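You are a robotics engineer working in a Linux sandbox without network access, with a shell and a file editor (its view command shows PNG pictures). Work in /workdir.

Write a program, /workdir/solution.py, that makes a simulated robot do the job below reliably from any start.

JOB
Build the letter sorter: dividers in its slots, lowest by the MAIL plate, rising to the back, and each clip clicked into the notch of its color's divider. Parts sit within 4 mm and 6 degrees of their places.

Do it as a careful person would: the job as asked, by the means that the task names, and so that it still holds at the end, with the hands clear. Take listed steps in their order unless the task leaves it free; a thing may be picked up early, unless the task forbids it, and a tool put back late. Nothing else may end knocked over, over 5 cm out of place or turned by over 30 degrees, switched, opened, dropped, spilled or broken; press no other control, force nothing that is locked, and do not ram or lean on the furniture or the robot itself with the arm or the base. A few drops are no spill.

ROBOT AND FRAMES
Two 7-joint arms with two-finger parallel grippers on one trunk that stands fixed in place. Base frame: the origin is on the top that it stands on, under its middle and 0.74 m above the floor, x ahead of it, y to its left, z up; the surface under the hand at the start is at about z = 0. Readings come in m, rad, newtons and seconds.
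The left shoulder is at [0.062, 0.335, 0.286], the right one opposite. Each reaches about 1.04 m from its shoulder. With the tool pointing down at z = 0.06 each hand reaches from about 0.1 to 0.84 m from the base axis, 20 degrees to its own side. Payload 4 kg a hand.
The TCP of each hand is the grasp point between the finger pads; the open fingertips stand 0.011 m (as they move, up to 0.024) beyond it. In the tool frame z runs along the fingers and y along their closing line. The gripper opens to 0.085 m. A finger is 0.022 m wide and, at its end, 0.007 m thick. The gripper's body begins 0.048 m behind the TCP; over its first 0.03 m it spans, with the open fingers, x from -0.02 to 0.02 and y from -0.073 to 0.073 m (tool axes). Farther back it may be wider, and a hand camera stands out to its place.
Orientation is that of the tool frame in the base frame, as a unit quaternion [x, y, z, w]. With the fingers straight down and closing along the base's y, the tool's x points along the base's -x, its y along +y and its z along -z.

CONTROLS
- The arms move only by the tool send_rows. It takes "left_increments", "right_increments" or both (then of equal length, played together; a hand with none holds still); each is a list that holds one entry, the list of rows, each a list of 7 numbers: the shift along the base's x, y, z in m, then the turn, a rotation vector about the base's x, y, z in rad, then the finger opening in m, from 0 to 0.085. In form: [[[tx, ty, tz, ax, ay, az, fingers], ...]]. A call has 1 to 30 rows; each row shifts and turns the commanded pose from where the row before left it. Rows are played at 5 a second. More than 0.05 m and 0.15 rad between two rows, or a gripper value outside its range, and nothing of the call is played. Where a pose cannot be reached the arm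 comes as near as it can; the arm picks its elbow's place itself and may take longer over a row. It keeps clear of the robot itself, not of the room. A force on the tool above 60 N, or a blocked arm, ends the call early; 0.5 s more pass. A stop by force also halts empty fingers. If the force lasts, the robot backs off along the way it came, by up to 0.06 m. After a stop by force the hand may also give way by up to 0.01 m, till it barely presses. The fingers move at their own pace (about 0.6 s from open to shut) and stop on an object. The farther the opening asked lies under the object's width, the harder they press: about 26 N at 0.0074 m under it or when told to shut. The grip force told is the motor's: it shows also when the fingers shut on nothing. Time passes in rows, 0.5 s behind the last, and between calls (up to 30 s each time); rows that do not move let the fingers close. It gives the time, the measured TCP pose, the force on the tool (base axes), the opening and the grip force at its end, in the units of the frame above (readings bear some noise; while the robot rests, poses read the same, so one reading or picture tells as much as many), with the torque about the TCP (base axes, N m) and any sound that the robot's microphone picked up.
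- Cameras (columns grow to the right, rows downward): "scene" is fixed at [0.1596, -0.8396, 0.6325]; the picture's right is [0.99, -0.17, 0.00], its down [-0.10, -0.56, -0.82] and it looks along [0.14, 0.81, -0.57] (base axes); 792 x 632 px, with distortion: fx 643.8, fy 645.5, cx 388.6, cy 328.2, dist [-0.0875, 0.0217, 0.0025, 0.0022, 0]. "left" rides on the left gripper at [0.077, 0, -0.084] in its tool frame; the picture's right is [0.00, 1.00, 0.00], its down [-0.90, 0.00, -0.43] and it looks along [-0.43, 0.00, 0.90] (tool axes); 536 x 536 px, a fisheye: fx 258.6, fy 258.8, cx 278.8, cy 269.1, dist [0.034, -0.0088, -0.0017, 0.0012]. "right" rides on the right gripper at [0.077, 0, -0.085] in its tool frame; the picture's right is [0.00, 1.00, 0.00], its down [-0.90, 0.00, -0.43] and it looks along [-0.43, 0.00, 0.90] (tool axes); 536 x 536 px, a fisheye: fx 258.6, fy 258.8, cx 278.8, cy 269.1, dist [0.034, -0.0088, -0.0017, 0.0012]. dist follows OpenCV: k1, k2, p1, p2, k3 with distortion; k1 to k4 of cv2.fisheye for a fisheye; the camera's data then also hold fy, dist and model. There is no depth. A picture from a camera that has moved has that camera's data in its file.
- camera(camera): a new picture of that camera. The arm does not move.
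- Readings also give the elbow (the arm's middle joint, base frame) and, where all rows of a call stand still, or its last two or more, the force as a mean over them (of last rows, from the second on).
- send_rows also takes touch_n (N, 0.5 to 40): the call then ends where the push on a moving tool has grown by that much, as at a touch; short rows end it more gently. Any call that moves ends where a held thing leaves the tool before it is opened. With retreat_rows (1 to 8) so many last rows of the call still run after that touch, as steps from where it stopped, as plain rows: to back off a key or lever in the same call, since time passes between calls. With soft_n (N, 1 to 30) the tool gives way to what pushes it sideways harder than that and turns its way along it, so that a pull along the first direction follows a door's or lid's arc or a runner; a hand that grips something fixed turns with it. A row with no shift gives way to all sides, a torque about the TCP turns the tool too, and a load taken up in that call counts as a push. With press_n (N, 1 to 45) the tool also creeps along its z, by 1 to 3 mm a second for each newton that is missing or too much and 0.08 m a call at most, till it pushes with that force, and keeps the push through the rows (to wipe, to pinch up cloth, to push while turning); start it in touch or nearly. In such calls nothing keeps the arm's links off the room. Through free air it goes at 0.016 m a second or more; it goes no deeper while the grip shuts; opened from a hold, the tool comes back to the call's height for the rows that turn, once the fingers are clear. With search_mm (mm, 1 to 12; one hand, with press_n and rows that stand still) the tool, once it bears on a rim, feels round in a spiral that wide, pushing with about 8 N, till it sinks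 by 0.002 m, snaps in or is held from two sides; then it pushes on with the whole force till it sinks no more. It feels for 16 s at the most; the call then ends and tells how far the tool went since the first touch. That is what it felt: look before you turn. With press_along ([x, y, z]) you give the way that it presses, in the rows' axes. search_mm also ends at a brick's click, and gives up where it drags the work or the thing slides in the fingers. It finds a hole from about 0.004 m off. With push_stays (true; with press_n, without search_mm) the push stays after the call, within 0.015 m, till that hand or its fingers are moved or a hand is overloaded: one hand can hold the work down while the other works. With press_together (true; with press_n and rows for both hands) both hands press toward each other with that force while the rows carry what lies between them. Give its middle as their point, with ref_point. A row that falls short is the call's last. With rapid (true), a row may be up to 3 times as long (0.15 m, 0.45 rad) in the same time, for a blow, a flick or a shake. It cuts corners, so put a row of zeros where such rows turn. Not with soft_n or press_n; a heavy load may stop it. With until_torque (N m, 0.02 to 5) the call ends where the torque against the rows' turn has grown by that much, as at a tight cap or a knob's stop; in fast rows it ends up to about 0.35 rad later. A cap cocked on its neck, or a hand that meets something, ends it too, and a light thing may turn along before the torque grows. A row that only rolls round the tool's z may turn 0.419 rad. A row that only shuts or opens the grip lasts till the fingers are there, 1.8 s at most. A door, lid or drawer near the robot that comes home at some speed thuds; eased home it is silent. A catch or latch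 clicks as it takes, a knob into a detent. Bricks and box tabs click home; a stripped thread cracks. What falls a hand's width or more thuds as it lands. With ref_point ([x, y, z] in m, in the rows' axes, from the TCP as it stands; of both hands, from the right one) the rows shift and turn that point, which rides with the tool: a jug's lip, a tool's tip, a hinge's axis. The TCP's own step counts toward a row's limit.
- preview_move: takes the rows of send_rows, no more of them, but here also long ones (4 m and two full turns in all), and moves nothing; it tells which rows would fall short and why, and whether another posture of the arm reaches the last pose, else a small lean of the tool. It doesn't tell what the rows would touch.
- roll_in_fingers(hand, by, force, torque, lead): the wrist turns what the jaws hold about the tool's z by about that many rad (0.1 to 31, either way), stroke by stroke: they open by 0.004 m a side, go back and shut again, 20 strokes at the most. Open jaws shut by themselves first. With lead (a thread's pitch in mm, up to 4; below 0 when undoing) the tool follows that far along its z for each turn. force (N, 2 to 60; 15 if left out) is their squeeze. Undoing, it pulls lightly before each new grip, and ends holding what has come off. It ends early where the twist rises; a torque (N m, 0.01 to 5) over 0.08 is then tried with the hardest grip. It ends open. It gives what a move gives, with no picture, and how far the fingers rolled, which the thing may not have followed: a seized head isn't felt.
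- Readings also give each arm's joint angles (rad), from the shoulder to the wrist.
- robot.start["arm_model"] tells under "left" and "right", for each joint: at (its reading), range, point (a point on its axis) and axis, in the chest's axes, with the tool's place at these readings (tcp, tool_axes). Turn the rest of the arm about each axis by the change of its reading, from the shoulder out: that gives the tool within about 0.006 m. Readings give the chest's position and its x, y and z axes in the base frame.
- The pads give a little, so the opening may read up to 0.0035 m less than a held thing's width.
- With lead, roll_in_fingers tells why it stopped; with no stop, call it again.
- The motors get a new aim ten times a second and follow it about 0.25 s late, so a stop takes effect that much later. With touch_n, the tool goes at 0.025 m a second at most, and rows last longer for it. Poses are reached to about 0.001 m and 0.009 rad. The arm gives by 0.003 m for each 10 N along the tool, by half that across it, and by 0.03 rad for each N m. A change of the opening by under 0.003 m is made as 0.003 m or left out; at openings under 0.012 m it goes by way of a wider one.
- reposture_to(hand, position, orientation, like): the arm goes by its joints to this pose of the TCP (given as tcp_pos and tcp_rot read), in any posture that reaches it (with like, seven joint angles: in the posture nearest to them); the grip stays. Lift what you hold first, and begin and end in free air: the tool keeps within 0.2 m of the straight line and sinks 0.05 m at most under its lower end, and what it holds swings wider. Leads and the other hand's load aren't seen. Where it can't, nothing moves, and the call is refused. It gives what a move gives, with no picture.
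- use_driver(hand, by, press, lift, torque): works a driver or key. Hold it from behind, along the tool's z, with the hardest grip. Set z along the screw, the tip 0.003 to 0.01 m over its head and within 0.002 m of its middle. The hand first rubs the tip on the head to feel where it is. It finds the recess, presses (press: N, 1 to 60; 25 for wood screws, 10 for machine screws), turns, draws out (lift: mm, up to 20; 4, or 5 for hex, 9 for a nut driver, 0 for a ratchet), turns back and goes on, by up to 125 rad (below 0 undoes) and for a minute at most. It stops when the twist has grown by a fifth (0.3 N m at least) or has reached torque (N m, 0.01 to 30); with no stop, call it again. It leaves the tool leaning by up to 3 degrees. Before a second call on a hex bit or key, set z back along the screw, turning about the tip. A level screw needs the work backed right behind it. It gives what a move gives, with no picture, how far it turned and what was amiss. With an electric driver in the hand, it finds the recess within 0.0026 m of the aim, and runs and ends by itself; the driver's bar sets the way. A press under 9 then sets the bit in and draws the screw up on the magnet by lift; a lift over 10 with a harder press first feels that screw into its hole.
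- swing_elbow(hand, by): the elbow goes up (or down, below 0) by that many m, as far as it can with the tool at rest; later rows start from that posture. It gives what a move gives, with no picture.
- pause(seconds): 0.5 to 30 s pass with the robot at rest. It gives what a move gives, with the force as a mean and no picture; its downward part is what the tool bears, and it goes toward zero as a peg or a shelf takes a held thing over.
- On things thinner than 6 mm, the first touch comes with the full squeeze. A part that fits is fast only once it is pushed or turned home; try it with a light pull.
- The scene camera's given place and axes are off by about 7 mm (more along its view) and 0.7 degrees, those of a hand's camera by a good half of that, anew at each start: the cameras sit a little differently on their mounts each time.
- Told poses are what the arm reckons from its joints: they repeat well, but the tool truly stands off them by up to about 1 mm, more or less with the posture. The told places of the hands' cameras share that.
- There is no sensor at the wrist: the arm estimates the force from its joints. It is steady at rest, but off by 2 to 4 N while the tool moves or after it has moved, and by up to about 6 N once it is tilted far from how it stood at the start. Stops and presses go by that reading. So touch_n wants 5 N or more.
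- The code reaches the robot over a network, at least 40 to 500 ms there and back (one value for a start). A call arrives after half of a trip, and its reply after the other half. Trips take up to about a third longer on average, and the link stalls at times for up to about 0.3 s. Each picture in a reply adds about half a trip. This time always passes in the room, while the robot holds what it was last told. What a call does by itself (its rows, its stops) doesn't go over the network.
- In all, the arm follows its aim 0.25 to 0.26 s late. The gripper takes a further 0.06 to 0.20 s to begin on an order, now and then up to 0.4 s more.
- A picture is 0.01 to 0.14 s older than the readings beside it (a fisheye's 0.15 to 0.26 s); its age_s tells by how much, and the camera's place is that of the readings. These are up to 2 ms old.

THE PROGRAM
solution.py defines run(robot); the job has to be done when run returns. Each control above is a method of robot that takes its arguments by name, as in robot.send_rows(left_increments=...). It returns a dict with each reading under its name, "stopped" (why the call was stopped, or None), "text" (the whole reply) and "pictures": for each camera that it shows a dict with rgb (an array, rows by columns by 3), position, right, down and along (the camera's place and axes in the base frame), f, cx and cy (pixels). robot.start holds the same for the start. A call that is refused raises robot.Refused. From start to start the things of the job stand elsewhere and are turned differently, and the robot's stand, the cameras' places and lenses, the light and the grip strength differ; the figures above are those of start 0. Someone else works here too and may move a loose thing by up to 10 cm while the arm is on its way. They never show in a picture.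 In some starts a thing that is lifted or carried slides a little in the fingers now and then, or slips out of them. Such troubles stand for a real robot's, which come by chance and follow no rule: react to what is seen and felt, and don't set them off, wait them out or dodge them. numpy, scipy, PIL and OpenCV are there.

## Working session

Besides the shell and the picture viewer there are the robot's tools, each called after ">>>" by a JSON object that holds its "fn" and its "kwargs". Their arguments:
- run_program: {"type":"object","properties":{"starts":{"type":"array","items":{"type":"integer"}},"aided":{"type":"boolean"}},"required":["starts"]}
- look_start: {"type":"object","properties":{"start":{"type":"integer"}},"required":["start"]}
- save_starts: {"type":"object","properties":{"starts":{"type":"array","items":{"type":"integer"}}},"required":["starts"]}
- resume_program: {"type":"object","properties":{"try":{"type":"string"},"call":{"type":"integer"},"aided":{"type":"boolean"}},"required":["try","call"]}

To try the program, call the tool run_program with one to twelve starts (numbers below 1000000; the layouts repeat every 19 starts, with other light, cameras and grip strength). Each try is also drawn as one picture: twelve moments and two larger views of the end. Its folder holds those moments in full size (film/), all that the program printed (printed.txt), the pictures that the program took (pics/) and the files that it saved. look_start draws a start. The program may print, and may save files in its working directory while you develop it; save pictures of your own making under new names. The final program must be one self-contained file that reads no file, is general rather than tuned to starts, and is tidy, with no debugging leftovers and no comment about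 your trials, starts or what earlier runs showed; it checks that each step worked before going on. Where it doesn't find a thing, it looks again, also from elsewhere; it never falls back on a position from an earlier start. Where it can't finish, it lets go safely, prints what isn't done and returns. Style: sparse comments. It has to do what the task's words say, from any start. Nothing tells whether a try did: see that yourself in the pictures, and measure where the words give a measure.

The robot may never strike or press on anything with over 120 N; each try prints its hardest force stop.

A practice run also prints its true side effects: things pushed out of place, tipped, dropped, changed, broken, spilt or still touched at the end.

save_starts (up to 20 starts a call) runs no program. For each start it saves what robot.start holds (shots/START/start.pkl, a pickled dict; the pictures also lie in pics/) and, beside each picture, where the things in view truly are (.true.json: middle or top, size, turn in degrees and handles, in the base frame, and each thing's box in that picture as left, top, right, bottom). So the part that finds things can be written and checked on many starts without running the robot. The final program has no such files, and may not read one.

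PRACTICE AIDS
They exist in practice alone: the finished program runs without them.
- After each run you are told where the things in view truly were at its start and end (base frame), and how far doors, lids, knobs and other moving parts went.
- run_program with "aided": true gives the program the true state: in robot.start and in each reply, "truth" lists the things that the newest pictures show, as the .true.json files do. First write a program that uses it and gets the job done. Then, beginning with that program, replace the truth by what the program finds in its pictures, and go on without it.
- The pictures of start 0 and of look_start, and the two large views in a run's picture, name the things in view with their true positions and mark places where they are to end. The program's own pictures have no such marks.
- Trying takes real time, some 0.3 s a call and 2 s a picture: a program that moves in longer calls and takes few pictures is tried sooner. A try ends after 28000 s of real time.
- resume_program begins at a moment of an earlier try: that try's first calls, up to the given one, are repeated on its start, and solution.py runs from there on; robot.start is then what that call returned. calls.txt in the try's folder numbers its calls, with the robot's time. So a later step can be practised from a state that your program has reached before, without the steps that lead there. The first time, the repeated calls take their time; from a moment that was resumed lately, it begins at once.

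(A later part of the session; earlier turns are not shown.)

```bash
cd /workdir && cat src/5_hand.py src/6_grasps.py
```

```text
# ---------------------------------------------------------------- moving a hand

def ball_centers(poses, balls):
    return balls[:, :3] @ np.swapaxes(poses[..., :3, :3], -1, -2) + poses[..., None, :3, 3]


def bottom(poses, balls):
    """The height of the lowest point of the balls, for each tool pose."""
    return (ball_centers(poses, balls)[..., 2] - balls[:, 3]).min(-1)


class Hand:
    def __init__(self, name, cell):
        start = cell.robot.start
        self.name, self.cell, self.robot = name, cell, cell.robot
        self.arm = Arm(start["arm_model"][name], np.array(start["chest position"]))
        self.opening = OPEN
        self.held, self.hold, self.origin, self.span = None, None, None, None
        self.correction, self.snapped = np.eye(4), False
        self.mounts = [inverse(self.pose) @ camera_pose(start["pictures"][name])]
        homes = np.array([shift(PARKING[name]) @ turn(Z, spin) @ DOWN for spin in range(0, 360, 45)])
        q, good = self.arm.solve(homes, self.arm.seeds(homes)[:, 2])
        self.home = q[np.where(good, self.arm.strain(q) + 0.1 * np.abs(q[:, 6]), np.inf).argmin()]

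    def reading(self, key):
        return self.cell.reply[f"{self.name}_{key}"]

    @property
    def other(self):
        return next(hand for hand in self.cell.hands if hand is not self)

    @property
    def q(self):
        return np.array(self.reading("joint angles"))

    @property
    def width(self):
        return self.reading("gripper_width")

    @property
    def pose(self):
        return frame(Rotation.from_quat(self.reading("tcp_rot")).as_matrix(), self.reading("tcp_pos"))

    @property
    def mount(self):
        return squared(np.mean(self.mounts, 0))

    def nudge(self, motion):
        """Correct the camera's place, by a motion about the spot at which it was calibrated."""
        pivot = inverse(self.mount) @ shift(0, 0, FOCUS)
        self.correction = pivot @ motion @ inverse(pivot) @ self.correction

    def load(self):
        return self.held.balls(self.hold) if self.held else np.zeros((0, 4))

    def arm_balls(self, q=None):
        links = self.arm.link_centers(self.arm.forward(self.q if q is None else q)[0])[0]
        return np.vstack([self.arm.pedestal, np.c_[links, self.arm.radii]])

    def body(self, parked=False):
        """Balls that the other arm keeps away from."""
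        q, pose = (self.home, self.arm.forward(self.home)[2][0]) if parked else (self.q, self.pose)
        return np.vstack([self.arm_balls(q), placed(pose, np.vstack([HULL, self.load()]) + (0, 0, 0, 0.02))])

    def room(self, q, tool, other):
        """The least spare room in each posture, beyond the margins kept from the robot itself and the wall."""
        points, _, poses = self.arm.forward(q)
        links, radii = self.arm.link_centers(points), self.arm.radii
        fixed = np.vstack([TRUNK, other])
        own = np.vstack([fixed, self.arm.pedestal])
        tips = ball_centers(poses, tool)
        shaft = ball_centers(poses, np.array([(0, 0, -back, 0) for back in (0.04, 0.1, 0.16)]))
        upper_arm = np.linalg.norm(tips[:, :, None] - links[:, None, 4:12], axis=-1) - tool[:, 3, None]
        return np.min([ball_gaps(tips, tool[:, 3], own) - 0.01, upper_arm.min((1, 2)) - 0.075,
                       ball_gaps(shaft, np.zeros(3), self.other.arm.pedestal) - 0.075,
                       ball_gaps(links[:, 4:-9], radii[4:-9], fixed) - 0.022,
                       ball_gaps(links[:, -9:], radii[-9:], own) - 0.024,
                       (links[:, 8:-5, 2] - radii[8:-5]).min(1) - 0.14,
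                       (SIDE_ROOM - links[..., 1] - radii).min(1), (SIDE_ROOM - tips[..., 1] - tool[:, 3]).min(1)], 0)

    def postures(self, poses, other, lift=0.0, near=None):
        """For each pose the best posture above it, clear of the desk's things if it can be, and its cost."""
        seeds = self.arm.seeds(poses)
        count = seeds.shape[1]
        targets = np.repeat(poses, count, 0)
        rises = np.maximum(SAFE_HEIGHT - bottom(targets, HULL), lift)
        q, good = self.arm.solve(targets, seeds.reshape(-1, 7))
        cost, alive = np.where(good, 0.0, np.inf), np.flatnonzero(good)
        for share in (0, 0.25, 0.5, 0.75, 1):
            if not len(alive):
                break
            raised = targets[alive]
            raised[:, 2, 3] += share * rises[alive]
            moved, good = self.arm.solve(raised, q[alive], 6)
            strain = self.arm.strain(moved)
            good &= (np.abs(moved - q[alive]).max(1) < 0.7) & np.isfinite(strain) & (self.room(moved, HULL, other) > 0)
            cost[alive[~good]] += np.inf if share <= 0.5 else 2.5 - 2 * share
            alive = alive[good]
            q[alive], cost[alive] = moved[good], np.maximum(cost[alive], strain[good])
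        if near is not None:
            cost += 0.12 * np.abs(q - near).max(1)
        best = cost.reshape(-1, count).argmin(1) + count * np.arange(len(poses))
        return q[best], cost[best]

    def passable(self, a, b, tool, other):
        """Whether the straight joint move keeps off the robot and, but near its ends, above all on the desk."""
        q = np.linspace(a, b, 4 + int(np.abs(b - a).max() / 0.06))
        poses = self.arm.forward(q)[2]
        path = poses[:, :3, 3]
        if np.linalg.norm(path - np.linspace(path[0], path[-1], len(q)), axis=1).max() > 0.17:
            return False
        if path[:, 2].min() < min(path[0, 2], path[-1, 2]) - 0.04:
            return False
        room = self.room(q, tool, other)
        if (room < min(0, room[0], room[-1]) - 0.002).any():
            return False
        low = bottom(poses, tool)
        needed = [low[end] - 0.004 + 0.3 * np.linalg.norm(path[:, :2] - path[end, :2], axis=1) for end in (0, -1)]
        gaps = (self.cell.gaps(ball_centers(poses, tool)) - tool[:, 3]).min(1)
        return bool((low >= np.minimum(SAFE_HEIGHT - 0.006, np.min(needed, 0))).all()
                    and (gaps >= min(0.008, gaps[0], gaps[-1]) - 0.002).all())

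    def waypoints(self, goal, tool, other):
        """The present posture, the goal, and postures in free air that may lie on a way between them."""
        line = np.linspace(self.q, goal, 5)
        poses = self.arm.forward(line)[2]
        targets = [frame(pose[:3, :3], place)
                   for pose, (x, y, z) in zip(poses, np.linspace(poses[0, :3, 3], poses[-1, :3, 3], len(line)))
                   for place in ((x, y, z + 0.06), (x, y, max(z, 0.33)), (x + 0.08, 0.85 * y, max(z, 0.3)),
                                 (0.38, 0.7 * y, 0.28), (0.4, 0.5 * (y + self.arm.points[0, 1]), 0.38))]
        vias, good = self.arm.solve(np.array(targets), np.repeat(line, len(targets) // len(line), 0))
        good &= np.isfinite(self.arm.strain(vias)) & (self.room(vias, tool, other) > 0)
        return np.vstack([self.q, goal, self.home, vias[good]])

    def travel(self, goal):
        """Go to a posture by the shortest chain of joint moves that touch nothing; False where there is none."""
        tool, other = np.vstack([HULL, self.load()]), self.other.body()
        nodes = self.waypoints(goal, tool, other)
        lengths = np.abs(nodes[:, None] - nodes).max(2) + 0.3
        passable = functools.cache(lambda a, b: self.passable(nodes[a], nodes[b], tool, other))
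        here, refusals = 0, 0
        while here != 1:
            onward, legs = dijkstra(lengths.T, indices=1, return_predecessors=True)[1], []
            if onward[here] < 0 or refusals > 12:
                return False
            node = here
            while node != 1:
                legs.append((node, onward[node]))
                node = onward[node]
            blocked = next((leg for leg in legs if not passable(*leg)), None)
            if not blocked and self.reposture(nodes[onward[here]]):
                here = onward[here]
            else:
                lengths[blocked or legs[0]] = np.inf
                refusals += not blocked
        return True

    def park(self):
        return np.abs(self.q - self.home).max() < 0.3 or self.travel(self.home)

    def reposture(self, q):
        pose = self.arm.forward(q)[2][0]
        try:
            self.cell.reply = self.robot.reposture_to(
                hand=self.name, position=pose[:3, 3].tolist(), like=q.tolist(),
                orientation=Rotation.from_matrix(pose[:3, :3]).as_quat().tolist())
        except self.robot.Refused:
            return False
        self.check_grip()
        if self.cell.reply["stopped"]:
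            raise Trouble(f"the {self.name} arm was stopped: {self.cell.reply['stopped']}")
        return True

    def rows(self, move, spin=(0, 0, 0), step=0.015):
        count = int(np.ceil(max(np.linalg.norm(move) / step, np.linalg.norm(spin) / 0.1, 1)))
        return [[*(np.r_[move, spin] / count).tolist(), float(self.opening)]] * count

    def rows_to(self, pose, step=0.015):
        now = self.pose
        return self.rows(pose[:3, 3] - now[:3, 3], rotation_between(now, pose), step)

    def send(self, rows, **options):
        """Play rows; returns why they were stopped, if they were."""
        for first in range(0, len(rows), 30):
            self.cell.reply = self.robot.send_rows(**{f"{self.name}_increments": [rows[first:first + 30]]}, **options)
            self.snapped |= "snap" in self.cell.reply["text"]
            self.check_grip()
            if self.cell.reply["stopped"]:
                return self.cell.reply["stopped"]
        return None

    def can_reach(self, pose):
        preview = self.robot.preview_move(**{f"{self.name}_increments": [self.rows_to(pose)[:30]]})
        return "fall short" not in preview["text"]

    def approach(self, pose):
        """Move to a pose where nothing should be in the way, ready to stop at a touch."""
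        for _ in range(2):
            if not self.send(self.rows_to(pose), touch_n=8) or distance(self.pose, pose) < 0.002:
                return
        raise Trouble(f"the {self.name} hand met something on its way")

    def settle(self, pose, point=(0, 0, 0)):
        """Take up what is left of the way to a pose, as judged at a point of the tool's frame."""
        for _ in range(3):
            miss = carry(self.pose, point) - carry(pose, point)
            if np.linalg.norm(miss) < 0.0005 and np.linalg.norm(rotation_between(self.pose, pose)) < 0.005:
                return
            self.send(self.rows_to(pose))

    def feel_down(self, depth):
        """Sink straight down till something is touched; returns how far the hand went."""
        height = self.pose[2, 3]
        self.send(self.rows(-depth * Z, step=0.003), touch_n=6)
        return height - self.pose[2, 3]

    def search(self, force):
        """Feel around on a rim for the way down; returns how far the hand sank."""
        height = self.pose[2, 3]
        self.send(self.rows((0, 0, 0)) * 2, press_n=force, press_along=[0, 0, -1], search_mm=4)
        return height - self.pose[2, 3]

    def press(self, forces):
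        """Push straight down, harder each time, till a snap is heard."""
        for force in forces:
            if not self.snapped:
                self.send(self.rows((0, 0, 0)) * 8, press_n=force, press_along=[0, 0, -1])

    def hover(self, poses, lift=0.0):
        """Go above the handiest of the tool poses."""
        if not self.other.park():
            raise Trouble(f"the {self.other.name} arm is in the way")
        q, cost = self.postures(np.array(poses), self.other.body(), lift, near=self.q)
        if not any(np.isfinite(cost[k]) and self.travel(q[k]) for k in np.argsort(cost)):
            raise Trouble(f"the {self.name} hand finds no way to its goal")

    def lift(self, height):
        self.send(self.rows(height * Z))

    def rise(self):
        """Go straight up till the hand and its load are above all on the desk, as far as the arm reaches."""
        needed = SAFE_HEIGHT - bottom(self.pose, np.vstack([HULL, self.load()]))
        q, reached = self.q[None], 0
        for height in np.linspace(0, needed, 9)[1:] if needed > 0.002 else ():
            q, good = self.arm.solve((shift(0, 0, height) @ self.pose)[None], q, 8)
            if not good[0] or q[0, 3] < 0.3:
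                break
            reached = height
        if reached:
            self.lift(reached)

    def set_opening(self, opening):
        if opening != self.opening:
            self.opening = opening
            self.send(self.rows((0, 0, 0)) * 2)

    def grip(self, part, span):
        self.set_opening(0.0)
        if not -0.0025 < self.width - span < 0.0012:
            self.set_opening(span + 0.012)
            raise Trouble(f"the fingers did not close on the {part.name}")
        hold = inverse(self.pose) @ part.pose
        self.hold = twist(np.r_[0, 0, 0, np.cross(hold[:3, :3] @ hold[1, :3].round(), Y)]) @ hold
        self.hold[1, 3] = 0
        self.held, self.origin, self.span = part, self.pose, span

    def check_grip(self):
        if self.held and self.width < self.span - 0.003:
            part, self.held = self.held, None
            raise Trouble(f"the {part.name} slipped out of the fingers")

    def release(self):
        self.held.put(self.pose @ self.hold)
        self.held = None
        self.set_opening(max(self.span + LET_GO, 0.013))

    def picture(self):
        self.cell.reply = self.robot.pause(seconds=0.5)
        self.check_grip()
        picture = self.robot.camera(camera=self.name)["pictures"][self.name]
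        self.mounts.append(inverse(self.pose) @ camera_pose(picture))
        view = View(picture, self)
        if self.held:
            self.held.put(view.tool @ self.hold)
        return view

    def look(self, eye, points, spins=range(0, 360, 30)):
        """Bring the camera to `eye` so that it shows the points, and take a picture; None if it can't."""
        self.set_opening(OPEN)
        eye, mount, tool = np.asarray(eye, float), self.mount, gripper_balls(OPEN)
        sight = unit(np.mean(points, 0) - eye)
        lean = np.degrees(np.arccos(-sight[2]))
        poses, costs = [], []
        for spin, share in itertools.product(spins, (0, 0.3, 0.6, 0.9)):
            pose = turn(unit(np.cross(-Z, sight)), share * lean) @ turn(Z, spin) @ DOWN
            pose[:3, 3] = eye - pose[:3, :3] @ mount[:3, 3]
            local = carry(inverse(pose), points)
            rays = unit(carry(inverse(mount), local))
            hidden = np.maximum(np.clip((0.7 - rays[:, 2]) / 0.2, 0, 1), behind_balls(mount[:3, 3], local, tool))
            if hidden.mean() < 0.4 and bottom(pose, HULL) > SAFE_HEIGHT - 0.03:
                poses.append(pose)
                costs.append(5 * hidden.mean() + share * lean / 200)
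        if not poses:
            return None
        q, cost = self.postures(np.array(poses), self.other.body(), near=self.q)
        cost += costs
        for k in np.argsort(cost)[:3]:
            if np.isfinite(cost[k]) and self.travel(q[k]):
                return self.picture()
        return None


# ---------------------------------------------------------------- choosing grasps

Grasp = namedtuple("Grasp", "pose span cost")
Plan = namedtuple("Plan", "cost hand grasp opening hover goal")


def pinches(tip, up, toward, tilt, span, cost):
    """Both grasps with the fingertips' middle at `tip` and the hand leaning from `up` toward another axis."""
    back, closing = np.cos(np.radians(tilt)) * up + np.sin(np.radians(tilt)) * toward, np.cross(up, toward)
    return [Grasp(frame(np.column_stack([np.cross(back, y), y, -back]), tip + fingertip(span) * back), span, cost)
            for y in (closing, -closing)]


def corner_drop(tilt):
    """How far a tilted finger's lower corner hangs below the middle of its tip."""
    return FINGER_WIDTH / 2 * abs(np.sin(np.radians(tilt)))


def clip_extent(axis):
    return CLIP_SIZE @ np.abs(axis)


def deep_as_may_be(up, tilt, clearance):
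    """The fingertips' offset from a clip's middle that keeps them clear of what it rests on."""
    return up * max(corner_drop(tilt) + clearance - clip_extent(up) / 2, -0.004)


def next_up(up):
    """Which of a clip's axes is to point up after the next quarter turn."""
    return Y if up[2] < 0 else Z


def onward_grasps(up):
    """A standing clip is taken from the top; any other with the hand leaning, to be tipped by a quarter turn."""
    if up[2] > 0:
        return [grasp for tilt in (0, -10, 10, -20, 20)
                for grasp in pinches(-0.001 * Z, Z, X, tilt, CLIP_SIZE[1], abs(tilt) / 25)]
    then = next_up(up)
    return [grasp for tilt in (38, 45, 52)
            for grasp in pinches(deep_as_may_be(up, tilt, 0.002) + deep_as_may_be(then, 90 - tilt, 0.0035),
                                 up, then, tilt, clip_extent(np.cross(up, then)), 0)]


def shifting_grasps(up):
    return [grasp for toward in (np.roll(up, 1), np.roll(up, 2)) for tilt in (0, -15, 15, -30, 30)
            for grasp in pinches(deep_as_may_be(up, tilt, 0.003), up, toward, tilt, clip_extent(np.cross(up, toward)),
                                 abs(tilt) / 100)]


PUSHES = pinches(CLIP_SIZE[2] / 2 * Z, Z, X, 0, 0.0, 0)
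DIVIDER_GRASPS = [grasp for along in (0, -0.034, 0.034, -0.05, 0.05, -0.066, 0.066)
                  for tilt in (0, -12, 12, -24, 24, -36, 36) for depth, extra in ((0.029, 0), (0.021, 0.2))
                  for grasp in pinches(along * X - depth * Z, Z, X, tilt, DIVIDER_THICKNESS,
                                       14 * abs(along) + abs(tilt) / 60 + extra)]


class Planner:
    """Weighs the ways to take a part and bring it somewhere."""

    def __init__(self, cell, part):
        self.cell, self.part = cell, part

    def crowding(self, tools, opening, but):
        """A cost for how near the gripper comes to other things on its ways to and from each pose."""
        balls = gripper_balls(opening)
        centers, back = ball_centers(tools, balls), -STANDOFF * tools[:, None, :3, 2]
        cost = 25 * np.clip(0.035 - bottom(tools, HULL[HULL[:, 2] < -0.08]), 0, None)
        parts, clutter = np.full((2, len(tools)), np.inf)
        for offset in (*np.outer((0, 0.01, 0.02, 0.035, 0.05, 0.07, 0.09, 0.11), Z), back / 2, back, back + 0.03 * Z):
            parts = np.minimum(parts, (self.cell.part_gaps(centers + offset, but) - balls[:, 3]).min(1))
            clutter = np.minimum(clutter, (self.cell.clutter.gaps(centers + offset) - balls[:, 3]).min(1))
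        cost += 120 * np.clip(0.008 - parts, 0, None) + 100 * np.clip(0.018 - clutter, 0, None)
        return np.where((parts > 0.0005) & (clutter > -0.008) & (bottom(tools, balls) > 0.0005), cost, np.inf)

    def costs(self, poses, grasps, spare, but=()):
        """The cost and the posture above for each hand, pose of the part and grasp, opened by `spare`."""
        tools = np.array(poses)[:, None] @ np.array([grasp.pose for grasp in grasps])
        spans = np.array([grasp.span for grasp in grasps])
        crowding = np.zeros(tools.shape[:2])
        for span in set(spans):
            chosen = tools[:, spans == span].reshape(-1, 4, 4)
            crowding[:, spans == span] = self.crowding(chosen, span + spare, [self.part, *but]).reshape(len(poses), -1)
        free = np.isfinite(crowding)
        cost, hovers = np.full((2, *free.shape), np.inf), np.zeros((2, *free.shape, 7))
        lift = SAFE_HEIGHT - carry(poses[0], self.part.middle + self.part.size * CORNERS)[:, 2].min()
        for k, hand in enumerate(self.cell.hands if free.any() else ()):
            hovers[k, free], cost[k, free] = hand.postures(tools[free], hand.other.body(parked=True), lift)
        return cost + crowding, hovers

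    def whim(self, *shape):
        """Random costs that grow with the setbacks, so that what has failed is not tried the same way forever."""
        return 0.7 * np.clip(self.cell.setbacks - 1, 0, 4) * self.cell.random.random(shape)

    def plans(self, grasps, goals, onward=0.0, but=(), spares=(SPARE, LET_GO)):
        """The plans, cheapest first; `onward` is what it costs to go on from each goal."""
        for spare in spares:
            take, hovers = self.costs([self.part.pose], grasps, spare)
            usable = np.flatnonzero(np.isfinite(take[:, 0]).any(0))
            if len(usable):
                break
        onward = onward + self.whim(len(goals))
        worthy = np.flatnonzero(np.isfinite(onward))
        if not len(usable) or not len(worthy):
            return []
        total = self.costs(goals[worthy], [grasps[k] for k in usable], min(spare, LET_GO), but)[0]
        total += take[:, :, usable] + onward[worthy, None] + self.whim(2, 1, len(usable)) + (SPARE - spare) * 100
        plans = [Plan(total[h, :, column].min() + grasps[k].cost, hand, grasps[k], grasps[k].span + spare,
                      hovers[h, 0, k], goals[worthy[total[h, :, column].argmin()]])
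                 for h, hand in enumerate(self.cell.hands) for column, k in enumerate(usable)]
        return sorted((plan for plan in plans if np.isfinite(plan.cost)), key=lambda plan: plan.cost)

    def plans_to_desk(self, grasps, up, count, extra=0.0):
        """Plans that set the clip on a free spot, with that axis up, so that it can be taken on from there."""
        rest = frame(np.array([np.roll(up, 1), np.cross(up, np.roll(up, 1)), up]), clip_extent(up) / 2 * Z)
        others = [part for part in self.cell.parts() if part is not self.part]
        goals = np.array([shift(*spot, 0) @ turn(Z, yaw) @ rest for yaw in range(0, 360, 30)
                          for spot in self.cell.clutter.spots(self.part.pose[:3, 3], others, count)])
        if not len(goals):
            return []
        following = onward_grasps(up)
        onward = (self.costs(goals, following, SPARE)[0] + [grasp.cost for grasp in following]).min((0, 2))
        return self.plans(grasps, goals, onward + extra)

    def clip_plans(self, divider):
        """A standing clip goes to its divider and any other is tipped, unless it had better be shifted first."""
        up = self.part.up
        for count in (5, 16):
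            if up[2] > 0:
                plans = self.plans(onward_grasps(up), self.part.seats(divider), but=self.cell.dividers)
            else:
                plans = self.plans_to_desk(onward_grasps(up), next_up(up), count)
            if not plans or plans[0].cost > 2:
                plans += self.plans_to_desk(shifting_grasps(up), up, count, extra=2)
            if plans:
                break
        return sorted(plans, key=lambda plan: plan.cost)
```

```bash
cd /workdir && cat src/7_job.py dev/tail.py; cat dev/brief.sh dev/ed.py
```

```text
# ---------------------------------------------------------------- the job

SURVEY_EYES = {"right": ((0.45, -0.42), (0.25, -0.42), (0.3, -0.25), (0.45, -0.14), (0.19, -0.1)),
               "left": ((0.45, 0.42), (0.27, 0.38), (0.45, 0.16), (0.2, 0.1))}
SURVEY_DETOURS = ((0, 0), (0.02, 0.04), (-0.02, -0.04), (0.04, -0.03), (-0.03, 0.03))
CALIBRATION_EYES = (((0, -0.08), 90), ((-0.07, 0), 0), ((0.02, 0.11), 270), ((0.07, 0), 180))
SIDESTEPS = (0, 0, 0.0015, -0.0015, 0)
ROUNDS = 14


class Cell:
    """The robot, what it knows of the desk, and the steps of the job."""

    def __init__(self, robot):
        self.robot, self.reply = robot, robot.start
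        self.hands = [Hand("right", self), Hand("left", self)]
        self.base, self.front, self.clutter = Base(shift(0, 0, 0)), None, None
        self.dividers, self.clips, self.clicked = [], {}, set()
        self.setbacks, self.random = 0, np.random.default_rng(0)

    def parts(self):
        return [part for part in (self.base, *self.dividers, *self.clips.values()) if part]

    def part_gaps(self, points, but=()):
        return box_gaps([part.box() for part in self.parts() if part not in but], points)

    def gaps(self, points):
        gaps = self.part_gaps(points, [part for hand in self.hands if hand.held for part in hand.held.family()])
        return np.minimum(gaps, self.clutter.gaps(points)) if self.clutter else gaps

    def undone(self):
        """What the last survey and the steps since have left to do."""
        seated = [divider.color for divider in self.base.carried]
        return ([f"the {color} divider is not in its slot" for color in COLORS if color not in seated]
                + [f"the {color} clip is not clicked on" for color in COLORS if color not in self.clicked])

    # ------------------------------------------------------------ looking

    def overview(self, hand, eyes, detour):
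        views = []
        for x, y in np.add(eyes, SURVEY_DETOURS[detour % len(SURVEY_DETOURS)]):
            patch = [(across, y + along, 0.03) for across in (0.16, 0.28, 0.4) for along in (-0.2, -0.07, 0.07, 0.2)]
            views.append(hand.look((x, y, 0.35), patch))
        hand.park()
        return [view for view in views if view]

    def survey(self, detour):
        """Look over the desk, check what is built and find the parts that are still loose."""
        self.hands[1].park()
        views = [view for hand in self.hands for view in self.overview(hand, SURVEY_EYES[hand.name], detour)]
        if self.front is None:
            self.calibrate(views)
        base = self.base
        find_sorter(views, base, self.front)
        self.check_dividers(views)
        self.dividers = sorted(base.carried + find_dividers(views, base), key=lambda divider: divider.height)
        self.check_clips(views)
        for color in COLORS:
            self.clips[color] = self.clips.get(color) or find_clip(views, color, self.parts())
        self.clutter = Clutter(views, self.parts())

    def check_dividers(self, views):
        """Keep in the base those dividers that the views show in their slots."""
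        base = self.base
        for divider in sorted(self.dividers, key=lambda divider: divider not in base.carried):
            placed_there = divider in base.carried
            divider.put(divider.seat(base))
            share = fit(views, [divider], base.family(), {divider: leeway((0.5, 1.5, 0.1), (0.3, 0, 0.4))}, 6)[0]
            if placed_there:
                base.carried.remove(divider)
            if divider.is_home(base) and share > (FOUND if placed_there else 0.6):
                base.carried.append(divider)

    def check_clips(self, views):
        """Note the clips that the views show in their notches; only those can count as clicked."""
        self.clips = {}
        for divider in self.base.carried:
            clip = Clip(divider.color, np.eye(4))
            clip.put(clip.seat(divider) @ shift(0, 0, 0.002))
            share = fit(views, [clip], self.base.family(), {clip: leeway((3, 1, 4), (1, 3, 1))}, 6)[0]
            divider.carried = [clip] if share > 0.5 and clip.is_home(divider) else []
            self.clips.update({divider.color: clip for clip in divider.carried})
        self.clicked &= set(self.clips)

    def calibrate(self, survey_views):
        """Find how each camera really sits on its hand, and which side of the base bears the MAIL plate."""
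        base, votes = self.base, 0
        find_sorter(survey_views, base, -X, 0.1)
        slots = carry(base.pose, [(x, y, BASE_SIZE[2]) for x in (-0.06, 0, 0.06) for y in SLOT_PLACES])
        for hand in self.hands:
            views = [hand.look(carry(base.pose, (*eye, 0.245)), slots, heading(base.pose) + spin + np.r_[-30, 0, 30])
                     for eye, spin in CALIBRATION_EYES]
            views = [view for view in views if view]
            hand.park()
            hand.correction = np.eye(4)
            free = {base: leeway((10, 10, 0.2), (0, 0, 5)), hand: leeway(5, 0.5)}
            base.put(level(base.pose, 0))
            fit(views, [base], [], free, 16)
            share = fit(views, [base], [], free | {view: leeway(0.3, 0.05) for view in views}, 4, ["slot"])[0]
            if len(views) < 2 or share < 0.7:
                raise Trouble("the base could not be measured")
            votes += sum(plate_vote(view, base.pose) - plate_vote(view, base.pose @ turn(Z, 180)) for view in views)
        if abs(votes) < 0.2:
            raise Trouble("the MAIL plate is not to be seen")
        self.front = -np.sign(votes) * base.pose[:3, 1]

    def locate(self, hand, part, least):
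        """Refine a loose part's pose from the hand's view."""
        view = hand.picture()
        if fit([view], [part], self.parts(), {part: part.play()}, 14)[0] < least:
            raise Trouble(f"the {part.name} is not where it was")
        return view

    def locate_sorter(self, views):
        """Match the sorter to the working hand's view, which comes first; other views may give a little."""
        free = {self.base: leeway((8, 8, 0.7), (0, 0, 3))} | {view: leeway(1, 0.15) for view in views[1:]}
        members = [self.base, *self.base.carried]
        for divider in self.base.carried:
            divider.put(divider.seat(self.base))
        fit(views, members, self.parts(), free, 12)
        free.update({divider: leeway((0.5, 0.5, 0.1), (0.5, 0, 0.3)) for divider in self.base.carried})
        if np.mean(fit(views, members, self.parts(), free, 5)) < FOUND:
            raise Lost("the sorter is not where it was")

    def locate_held(self, hand, views, slide):
        """Find how the part sits in the fingers, where it may have slid or swung.

        It lies flat between the pads, so what it seems to do across them is an error of the camera."""
        part, tool, correction = hand.held, views[0].tool, hand.correction
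        free = {part: leeway((slide, 0, slide), (0, 10, 0)), hand: leeway(0, (0.4, 0, 0.4))}
        grip, results = shift(0, 0, 0.012), []
        for down, swing in ((0, 0), (slide, 0), (0, 10), (0, -10), (slide, 20), (slide, -20), (2 * slide, 0)):
            part.put(tool @ grip @ shift(0, 0, down / 1000) @ turn(Y, swing) @ inverse(grip) @ hand.hold)
            hand.correction = correction
            results.append((fit(views, [part], self.parts(), free, 14)[0], inverse(tool) @ part.pose, hand.correction))
            if results[-1][0] > 0.65:
                break
        share, *found = max(results, key=lambda result: result[0])
        hand.hold, hand.correction = found if share > FOUND else (hand.hold, correction)
        part.put(tool @ hand.hold)
        if share <= FOUND:
            raise Trouble(f"the {part.name} is not to be seen in the fingers")

    def measure_up(self, hand, views, slide):
        self.locate_sorter(views)
        self.locate_held(hand, views, slide)
        self.locate_sorter(views)

    def side_view(self, hand, part):
        """The free hand's view of a held part and of the slot below it."""
        base = self.base.pose
        away = np.sign(base[0, 1])
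        beside = np.sign(base[1, 0] * hand.arm.points[0, 1])
        points = np.vstack([part.corners(), carry(base, [(x, 0, BASE_SIZE[2]) for x in (-0.07, 0.07)])])
        for along, out, up in ((0.04, 0.2, 0.19), (0.1, 0.21, 0.2), (0.05, 0.26, 0.22), (0.14, 0.26, 0.24)):
            view = hand.look(carry(base, (beside * along, away * out, up)), points)
            if view:
                return view
        raise Trouble(f"the {hand.name} hand finds no place to watch from")

    # ------------------------------------------------------------ handling

    def reach_for(self, part, plans):
        """Bring a hand above the part by the first plan that works out."""
        for plan in plans[:6]:
            plan.hand.set_opening(plan.opening)
            if plan.hand.other.park() and plan.hand.travel(plan.hover):
                self.locate(plan.hand, part, FOUND)
                if plan.hand.can_reach(part.pose @ plan.grasp.pose):
                    return plan
        raise Trouble(f"no hand can reach the {part.name}")

    def pick(self, part, plans):
        """Take a part and lift it clear."""
        plan = self.reach_for(part, plans)
        hand, before = plan.hand, plan.grasp.pose @ shift(0, 0, -STANDOFF)
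        hand.approach(part.pose @ before)
        view = self.locate(hand, part, FOUND)
        if isinstance(part, Clip) and closed_side([view], part, self.parts()) < -0.1:
            raise Trouble(f"the {part.name} is the other way round")
        hand.settle(part.pose @ before)
        hand.approach(part.pose @ plan.grasp.pose)
        hand.settle(part.pose @ plan.grasp.pose)
        hand.grip(part, plan.grasp.span)
        hand.rise()
        return plan

    def set_down(self, hand, goal):
        """Put the held part on the desk, or back where it came from, with the tool at the goal."""
        hand.hover([goal], SAFE_HEIGHT - bottom(goal, hand.load()))
        hand.approach(shift(0, 0, 0.03) @ goal)
        hand.settle(shift(0, 0, 0.03) @ goal)
        hand.feel_down(0.04)
        hand.release()
        hand.rise()

    def over_seat(self, hand, carrier, aside, height):
        """The tool pose that puts the held part over its seat."""
        hand.held.put(hand.pose @ hand.hold)
        return shift(aside * self.base.pose[:3, 1] + height * Z) @ hand.held.seat(carrier) @ inverse(hand.hold)

    def bring(self, hand, carrier):
        """Carry the held part above its seat; a sorter that was moved meanwhile is looked for anew."""
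        for detour in range(3):
            seats = hand.held.seats(carrier)
            hand.hover(seats @ inverse(hand.hold), SAFE_HEIGHT - bottom(seats[0] @ inverse(hand.hold), hand.load()))
            try:
                return self.locate_sorter([hand.picture()])
            except Lost:
                hand.park()
                self.follow_sorter(hand.other, detour)
        raise Trouble("the sorter is not to be found again")

    def follow_sorter(self, hand, detour):
        x, y = self.base.pose[:2, 3]
        views = self.overview(hand, [(x + 0.22, y - 0.08), (x + 0.22, y + 0.08), (x + 0.05, y), (x - 0.03, y)], detour)
        find_sorter(views, self.base, self.front)

    def seat_divider(self, divider):
        plans = Planner(self, divider).plans(DIVIDER_GRASPS, divider.seats(self.base))
        hand = self.pick(divider, plans).hand
        self.bring(hand, self.base)
        side = None
        for aside in SIDESTEPS:
            hand.approach(self.over_seat(hand, self.base, 0.022, TONGUE_HEIGHT + 0.02))
            side = hand.other.picture() if side else self.side_view(hand.other, divider)
            self.measure_up(hand, [hand.picture(), side], 10)
            hand.approach(self.over_seat(hand, self.base, aside, TONGUE_HEIGHT + 0.006))
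            hand.settle(self.over_seat(hand, self.base, aside, TONGUE_HEIGHT + 0.0025),
                        carry(hand.hold, (0, 0, -divider.height)))
            sunk = hand.feel_down(TONGUE_HEIGHT + 0.008)
            if sunk < TONGUE_HEIGHT - 0.001:
                sunk += hand.search(8)
            if sunk > TONGUE_HEIGHT - 0.001 and self.is_in_slot(hand, side):
                break
            hand.lift(sunk + 0.012)
        else:
            raise Trouble(f"the {divider.name} does not go into its slot")
        hand.release()
        hand.other.park()
        hand.rise()
        divider.put(divider.seat(self.base))
        self.base.carried.append(divider)

    def is_in_slot(self, hand, last_view):
        view, divider = hand.other.picture(), hand.held
        view.offset = last_view.offset
        divider.put(hand.pose @ hand.hold)
        share = fit([view], [divider], self.parts(), {divider: leeway((5, 0, 5), (0, 5, 0))}, 14)[0]
        tongue = carry(inverse(self.base.pose) @ divider.pose, [(x, 0, -divider.height) for x in (-0.06, 0.06)])
        return share > FOUND and tongue[:, 2].max() < BASE_SIZE[2] - TONGUE_HEIGHT + 0.005

    def mount_clip(self, clip, divider):
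        for _ in range(6):
            plan = self.pick(clip, Planner(self, clip).clip_plans(divider))
            if plan.goal[2, 3] > BASE_SIZE[2]:
                return self.click_on(plan.hand, clip, divider)
            self.set_down(plan.hand, plan.goal @ inverse(plan.hand.hold))
            clip.put(plan.goal)
        raise Trouble(f"the {clip.name} does not come upright")

    def click_on(self, hand, clip, divider):
        sleeve = NOTCH_DEPTH + CHANNEL_DEPTH
        self.bring(hand, divider)
        hand.snapped = False
        for aside in SIDESTEPS:
            hand.approach(self.over_seat(hand, divider, 0, sleeve + 0.01))
            self.measure_up(hand, [hand.picture()], 4)
            hand.settle(self.over_seat(hand, divider, aside, sleeve + 0.002))
            if hand.feel_down(sleeve + 0.003) > CHANNEL_DEPTH - 0.003:
                break
            hand.lift(0.008)
        else:
            raise Trouble(f"the {clip.name} does not go onto its divider")
        hand.press((17, 23))
        if not hand.snapped:
            hand.search(23)
        hand.release()
        hand.rise()
        if not hand.snapped:
            raise Trouble(f"the {clip.name} did not click")
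        clip.put(clip.seat(divider))
        divider.carried = [clip]
        self.clicked.add(clip.color)

    def push_home(self, clip):
        """Push with shut fingers on a clip that sits in its notch but was not heard to click."""
        plan = self.reach_for(clip, Planner(self, clip).plans(PUSHES, clip.pose[None], spares=[0.0]))
        hand, goal = plan.hand, level(clip.pose, clip.pose[2, 3] + 0.006) @ plan.grasp.pose
        hand.approach(goal)
        hand.settle(goal)
        hand.snapped = False
        touched = hand.feel_down(0.014) < 0.011
        if touched:
            hand.press((18, 27, 36))
        hand.rise()
        if not touched:
            raise Trouble(f"the {clip.name} is not to be felt")
        self.clicked.add(clip.color)

    def back_off(self):
        """Put down what is held and bring both hands clear."""
        for hand in sorted(self.hands, key=lambda hand: hand.held is not None):
            try:
                hand.rise()
                if hand.held:
                    self.set_down(hand, hand.origin)
                hand.park()
            except Trouble as trouble:
                print(f"While backing off: {trouble}.")

    def work(self):
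        """Do what the last survey leaves to do; the clips wait till a survey shows all dividers in place."""
        if len(self.dividers) < len(COLORS):
            raise Trouble("not all dividers are to be seen")
        loose = [divider for divider in self.dividers if divider not in self.base.carried]
        for divider in loose:
            self.seat_divider(divider)
            self.setbacks = 0
        for divider in () if loose else self.dividers:
            clip = self.clips[divider.color]
            if not clip:
                raise Trouble(f"the {divider.color} clip is not to be seen")
            if clip.color in self.clicked:
                continue
            if clip in divider.carried:
                self.push_home(clip)
            else:
                self.mount_clip(clip, divider)
            self.setbacks = 0


def run(robot):
    cell = Cell(robot)
    for detour in range(ROUNDS):
        try:
            cell.survey(detour)
            if not cell.undone():
                print("The letter sorter is built.")
                return
            cell.work()
        except Trouble as trouble:
            print(f"Looking again: {trouble}.")
            cell.setbacks += 1
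        cell.back_off()
    print("Not done: " + ("; ".join(cell.undone()) or "the last check") + ".")


# ---- development logging
import pickle, time, traceback, os
np.set_printoptions(precision=2, suppress=True, linewidth=200)
LOG = []
import builtins
TRACE = open('trace.txt', 'w') if os.path.basename(os.getcwd()) != 'workdir' else None
def print(*a):
    if a and isinstance(a[0], str) and a[0][:1].isalpha(): builtins.print(*a)
    builtins.print(*a, file=TRACE, flush=True)
def six(p): return np.r_[p[:3,3]*1000,np.degrees(Rotation.from_matrix(p[:3,:3]).as_rotvec())]
_vi = View.__init__
def _view_init(self, picture, hand):
    _vi(self, picture, hand); self.n = len(LOG)
    LOG.append(dict(pic={k: v for k, v in picture.items() if k != 'rgb'}, hand=hand.name, reply={k: v for k, v in hand.cell.reply.items() if k not in ('pictures','text','truth')}, corr=hand.correction.copy(), mounts=list(hand.mounts)))
View.__init__ = _view_init
FITS = []
def state(p): return (type(p).__name__, getattr(p,'color',None), getattr(p,'height',None), p.pose.copy(), [c.name for c in p.carried])
_fit = fit
QUIET = [0]
def fit(views, parts, scene, free, reach=10, paints=None):
    before = [p.pose.copy() for p in parts]
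    rec = dict(views=[v.n for v in views], parts=[state(p) for p in parts], scene=[state(p) for p in scene], corr={v.hand.name: v.hand.correction.copy() for v in views})
    r = _fit(views, parts, scene, free, reach, paints)
    if not QUIET[0]:
        rec['after'] = [state(p) for p in parts]; rec['offsets']=[v.offset.copy() for v in views]; FITS.append(rec)
        print('      fit#%d' % (len(FITS)-1), [v.n for v in views], '; '.join('%s %.2f %s' % (p.name, s, np.round(six(inverse(b) @ p.pose),1).tolist()) for p, s, b in zip(parts, r, before)))
    return r
def wrap(cls, name, quiet=False, show=None):
    f = getattr(cls, name)
    def g(self, *a, **k):
        cell = self if isinstance(self, Cell) else self.cell
        t0, c0 = cell.reply['t'], time.process_time()
        if show is None: print('%6.0f %s %s' % (t0, name, ' '.join(getattr(x, 'name', '') for x in a if hasattr(x, 'name'))))
        QUIET[0] += quiet
        try: r = f(self, *a, **k)
        finally: QUIET[0] -= quiet
        if show: show(self, a, r, time.process_time() - c0)
        return r
    setattr(cls, name, g)
def show_calibrate(c, a, r, cpu): print('%6.0f calibrated views..%d' % (c.reply['t'], len(LOG)-1), [np.round(six(h.correction),2).tolist() for h in c.hands], c.front)
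wrap(Cell, 'calibrate', False, show_calibrate)
def show_survey(c, a, r, cpu):
    print('%6.0f surveyed cpu %.0f views..%d' % (c.reply['t'], cpu, len(LOG)-1), 'corr', [np.round(six(h.correction),1).tolist() for h in c.hands])
    for p in c.parts(): print('       ', p.name, getattr(p,'height',''), np.round(p.pose[:3,3]*1000,1), 'yaw %.1f' % heading(p.pose), 'up', p.pose[2,:3], [x.name for x in p.carried])
def show_plans(s, a, r, cpu):
    print('       plans %d cpu %.1f' % (len(r), cpu), [(round(float(p.cost),2), p.hand.name, np.round(six(p.grasp.pose)[:3]).tolist(), round(float(np.degrees(np.arccos(np.clip(-(s.part.pose@p.grasp.pose)[2,2],-1,1))))), np.round(p.goal[:3,3],2).tolist()) for p in r[:1]])
def off_seat(h):
    if not h.held: return ''
    p=h.held; c=h.cell; carrier=c.base if isinstance(p,Divider) else next((d for d in c.base.carried if d.color==p.color),None)
    if carrier is None: return ''
    pose=h.pose@h.hold; seat=max(p.seats(carrier),key=lambda s:s[:3,0]@pose[:3,0])
    if distance(pose,seat)>0.04: return ''
    low=(0,0,-p.height) if isinstance(p,Divider) else (0,0,-0.0125)
    return 'off '+str(np.round((carry(pose,low)-carry(seat,low))@c.base.pose[:3,:3]*1000,1).tolist())
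def show_feel(h, a, r, cpu): print('       feel %.1f of %.1f' % (r*1000, a[0]*1000), off_seat(h), 'snap' if h.snapped else '')
def show_search(h, a, r, cpu): print('       search %.1f' % (r*1000), off_seat(h), 'snap' if h.snapped else '', (h.cell.reply['stopped'] or '')[30:150])
def show_in(c, a, r, cpu): print('       in slot', r)
def show_held(c, a, r, cpu): print('       held', np.round(six(a[0].hold),1).tolist(), 'corr', np.round(six(a[0].correction),2).tolist())
wrap(Hand,'search',False,show_search); wrap(Cell,'is_in_slot',False,show_in); wrap(Cell,'locate_held',False,show_held)
_cg = Hand.check_grip
def check_grip(self):
    if self.held and self.width < self.span - 0.003:
        print('       SLIP at %.1f' % self.cell.reply['t'], self.held.name, 'tcp', np.round(self.pose[:3,3]*1000), 'from', np.round(self.origin[:3,3]*1000), self.cell.reply['stopped'], [l for l in self.cell.reply['text'].split('\n') if 'heard' in l])
    _cg(self)
Hand.check_grip = check_grip
def show_settle(h, a, r, cpu): print('       settle', np.round(six(inverse(a[0]) @ h.pose),1).tolist())
def show_look(h, a, r, cpu):
    if r is None: print('       no look', h.name, np.round(a[0],2))
def show_press(h, a, r, cpu): print('       press', h.snapped, off_seat(h), h.reading('wrist_force'))
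def show_grip(h, a, r, cpu): print('       grip', h.name, h.width, h.reading('gripper_force'), h.reading('wrist_force'))
def show_travel(h, a, r, cpu):
    if not r: print('       no travel', h.name, np.round(h.q,2), np.round(a[0],2))
def show_reposture(h, a, r, cpu):
    if not r: print('       refused', h.name, np.round(a[0],2))
    elif np.abs(h.q-a[0]).max()>0.15: print('       other posture', h.name, np.round(a[0],2), h.q)
def show_reach(h, a, r, cpu):
    if not r: print('       cannot reach')
for n in ('seat_divider','mount_clip','click_on','push_home','set_down','back_off','follow_sorter','bring'): wrap(Cell, n)
wrap(Cell, 'survey', True, show_survey)
wrap(Planner, 'plans', False, show_plans)
for n, s in dict(feel_down=show_feel, settle=show_settle, look=show_look, press=show_press, grip=show_grip, travel=show_travel, reposture=show_reposture, can_reach=show_reach).items(): wrap(Hand, n, False, s)
_run = run
def run(robot):
    _rp = robot.reposture_to
    def reposture_to(**k):
        try: return _rp(**k)
        except robot.Refused as e: print('       why:', str(e)[:260]); raise
    robot.reposture_to = reposture_to
    try: _run(robot)
    except Exception:
        print(traceback.format_exc()); raise
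    finally:
        pickle.dump(dict(start={k: v for k, v in robot.start.items() if k != 'text'}, views=LOG, fits=FITS), open('log.pkl', 'wb'))
        print('cpu', time.process_time())
#!/bin/bash
# brief trace of a run
grep -v "fit#\|settle\|other posture" /workdir/runs/$1/trace.txt | cut -c1-${2:-170}
def sub(p, a, b, n=1):
    p='/workdir/'+p; s=open(p).read(); assert s.count(a)>=1, (p,a); open(p,'w').write(s.replace(a,b) if n==0 else s.replace(a,b,n))
def between(p, a, b, new):
    p='/workdir/'+p; s=open(p).read(); i=s.index(a); j=s.index(b,i) if b else len(s); open(p,'w').write(s[:i]+new+s[j:])
```

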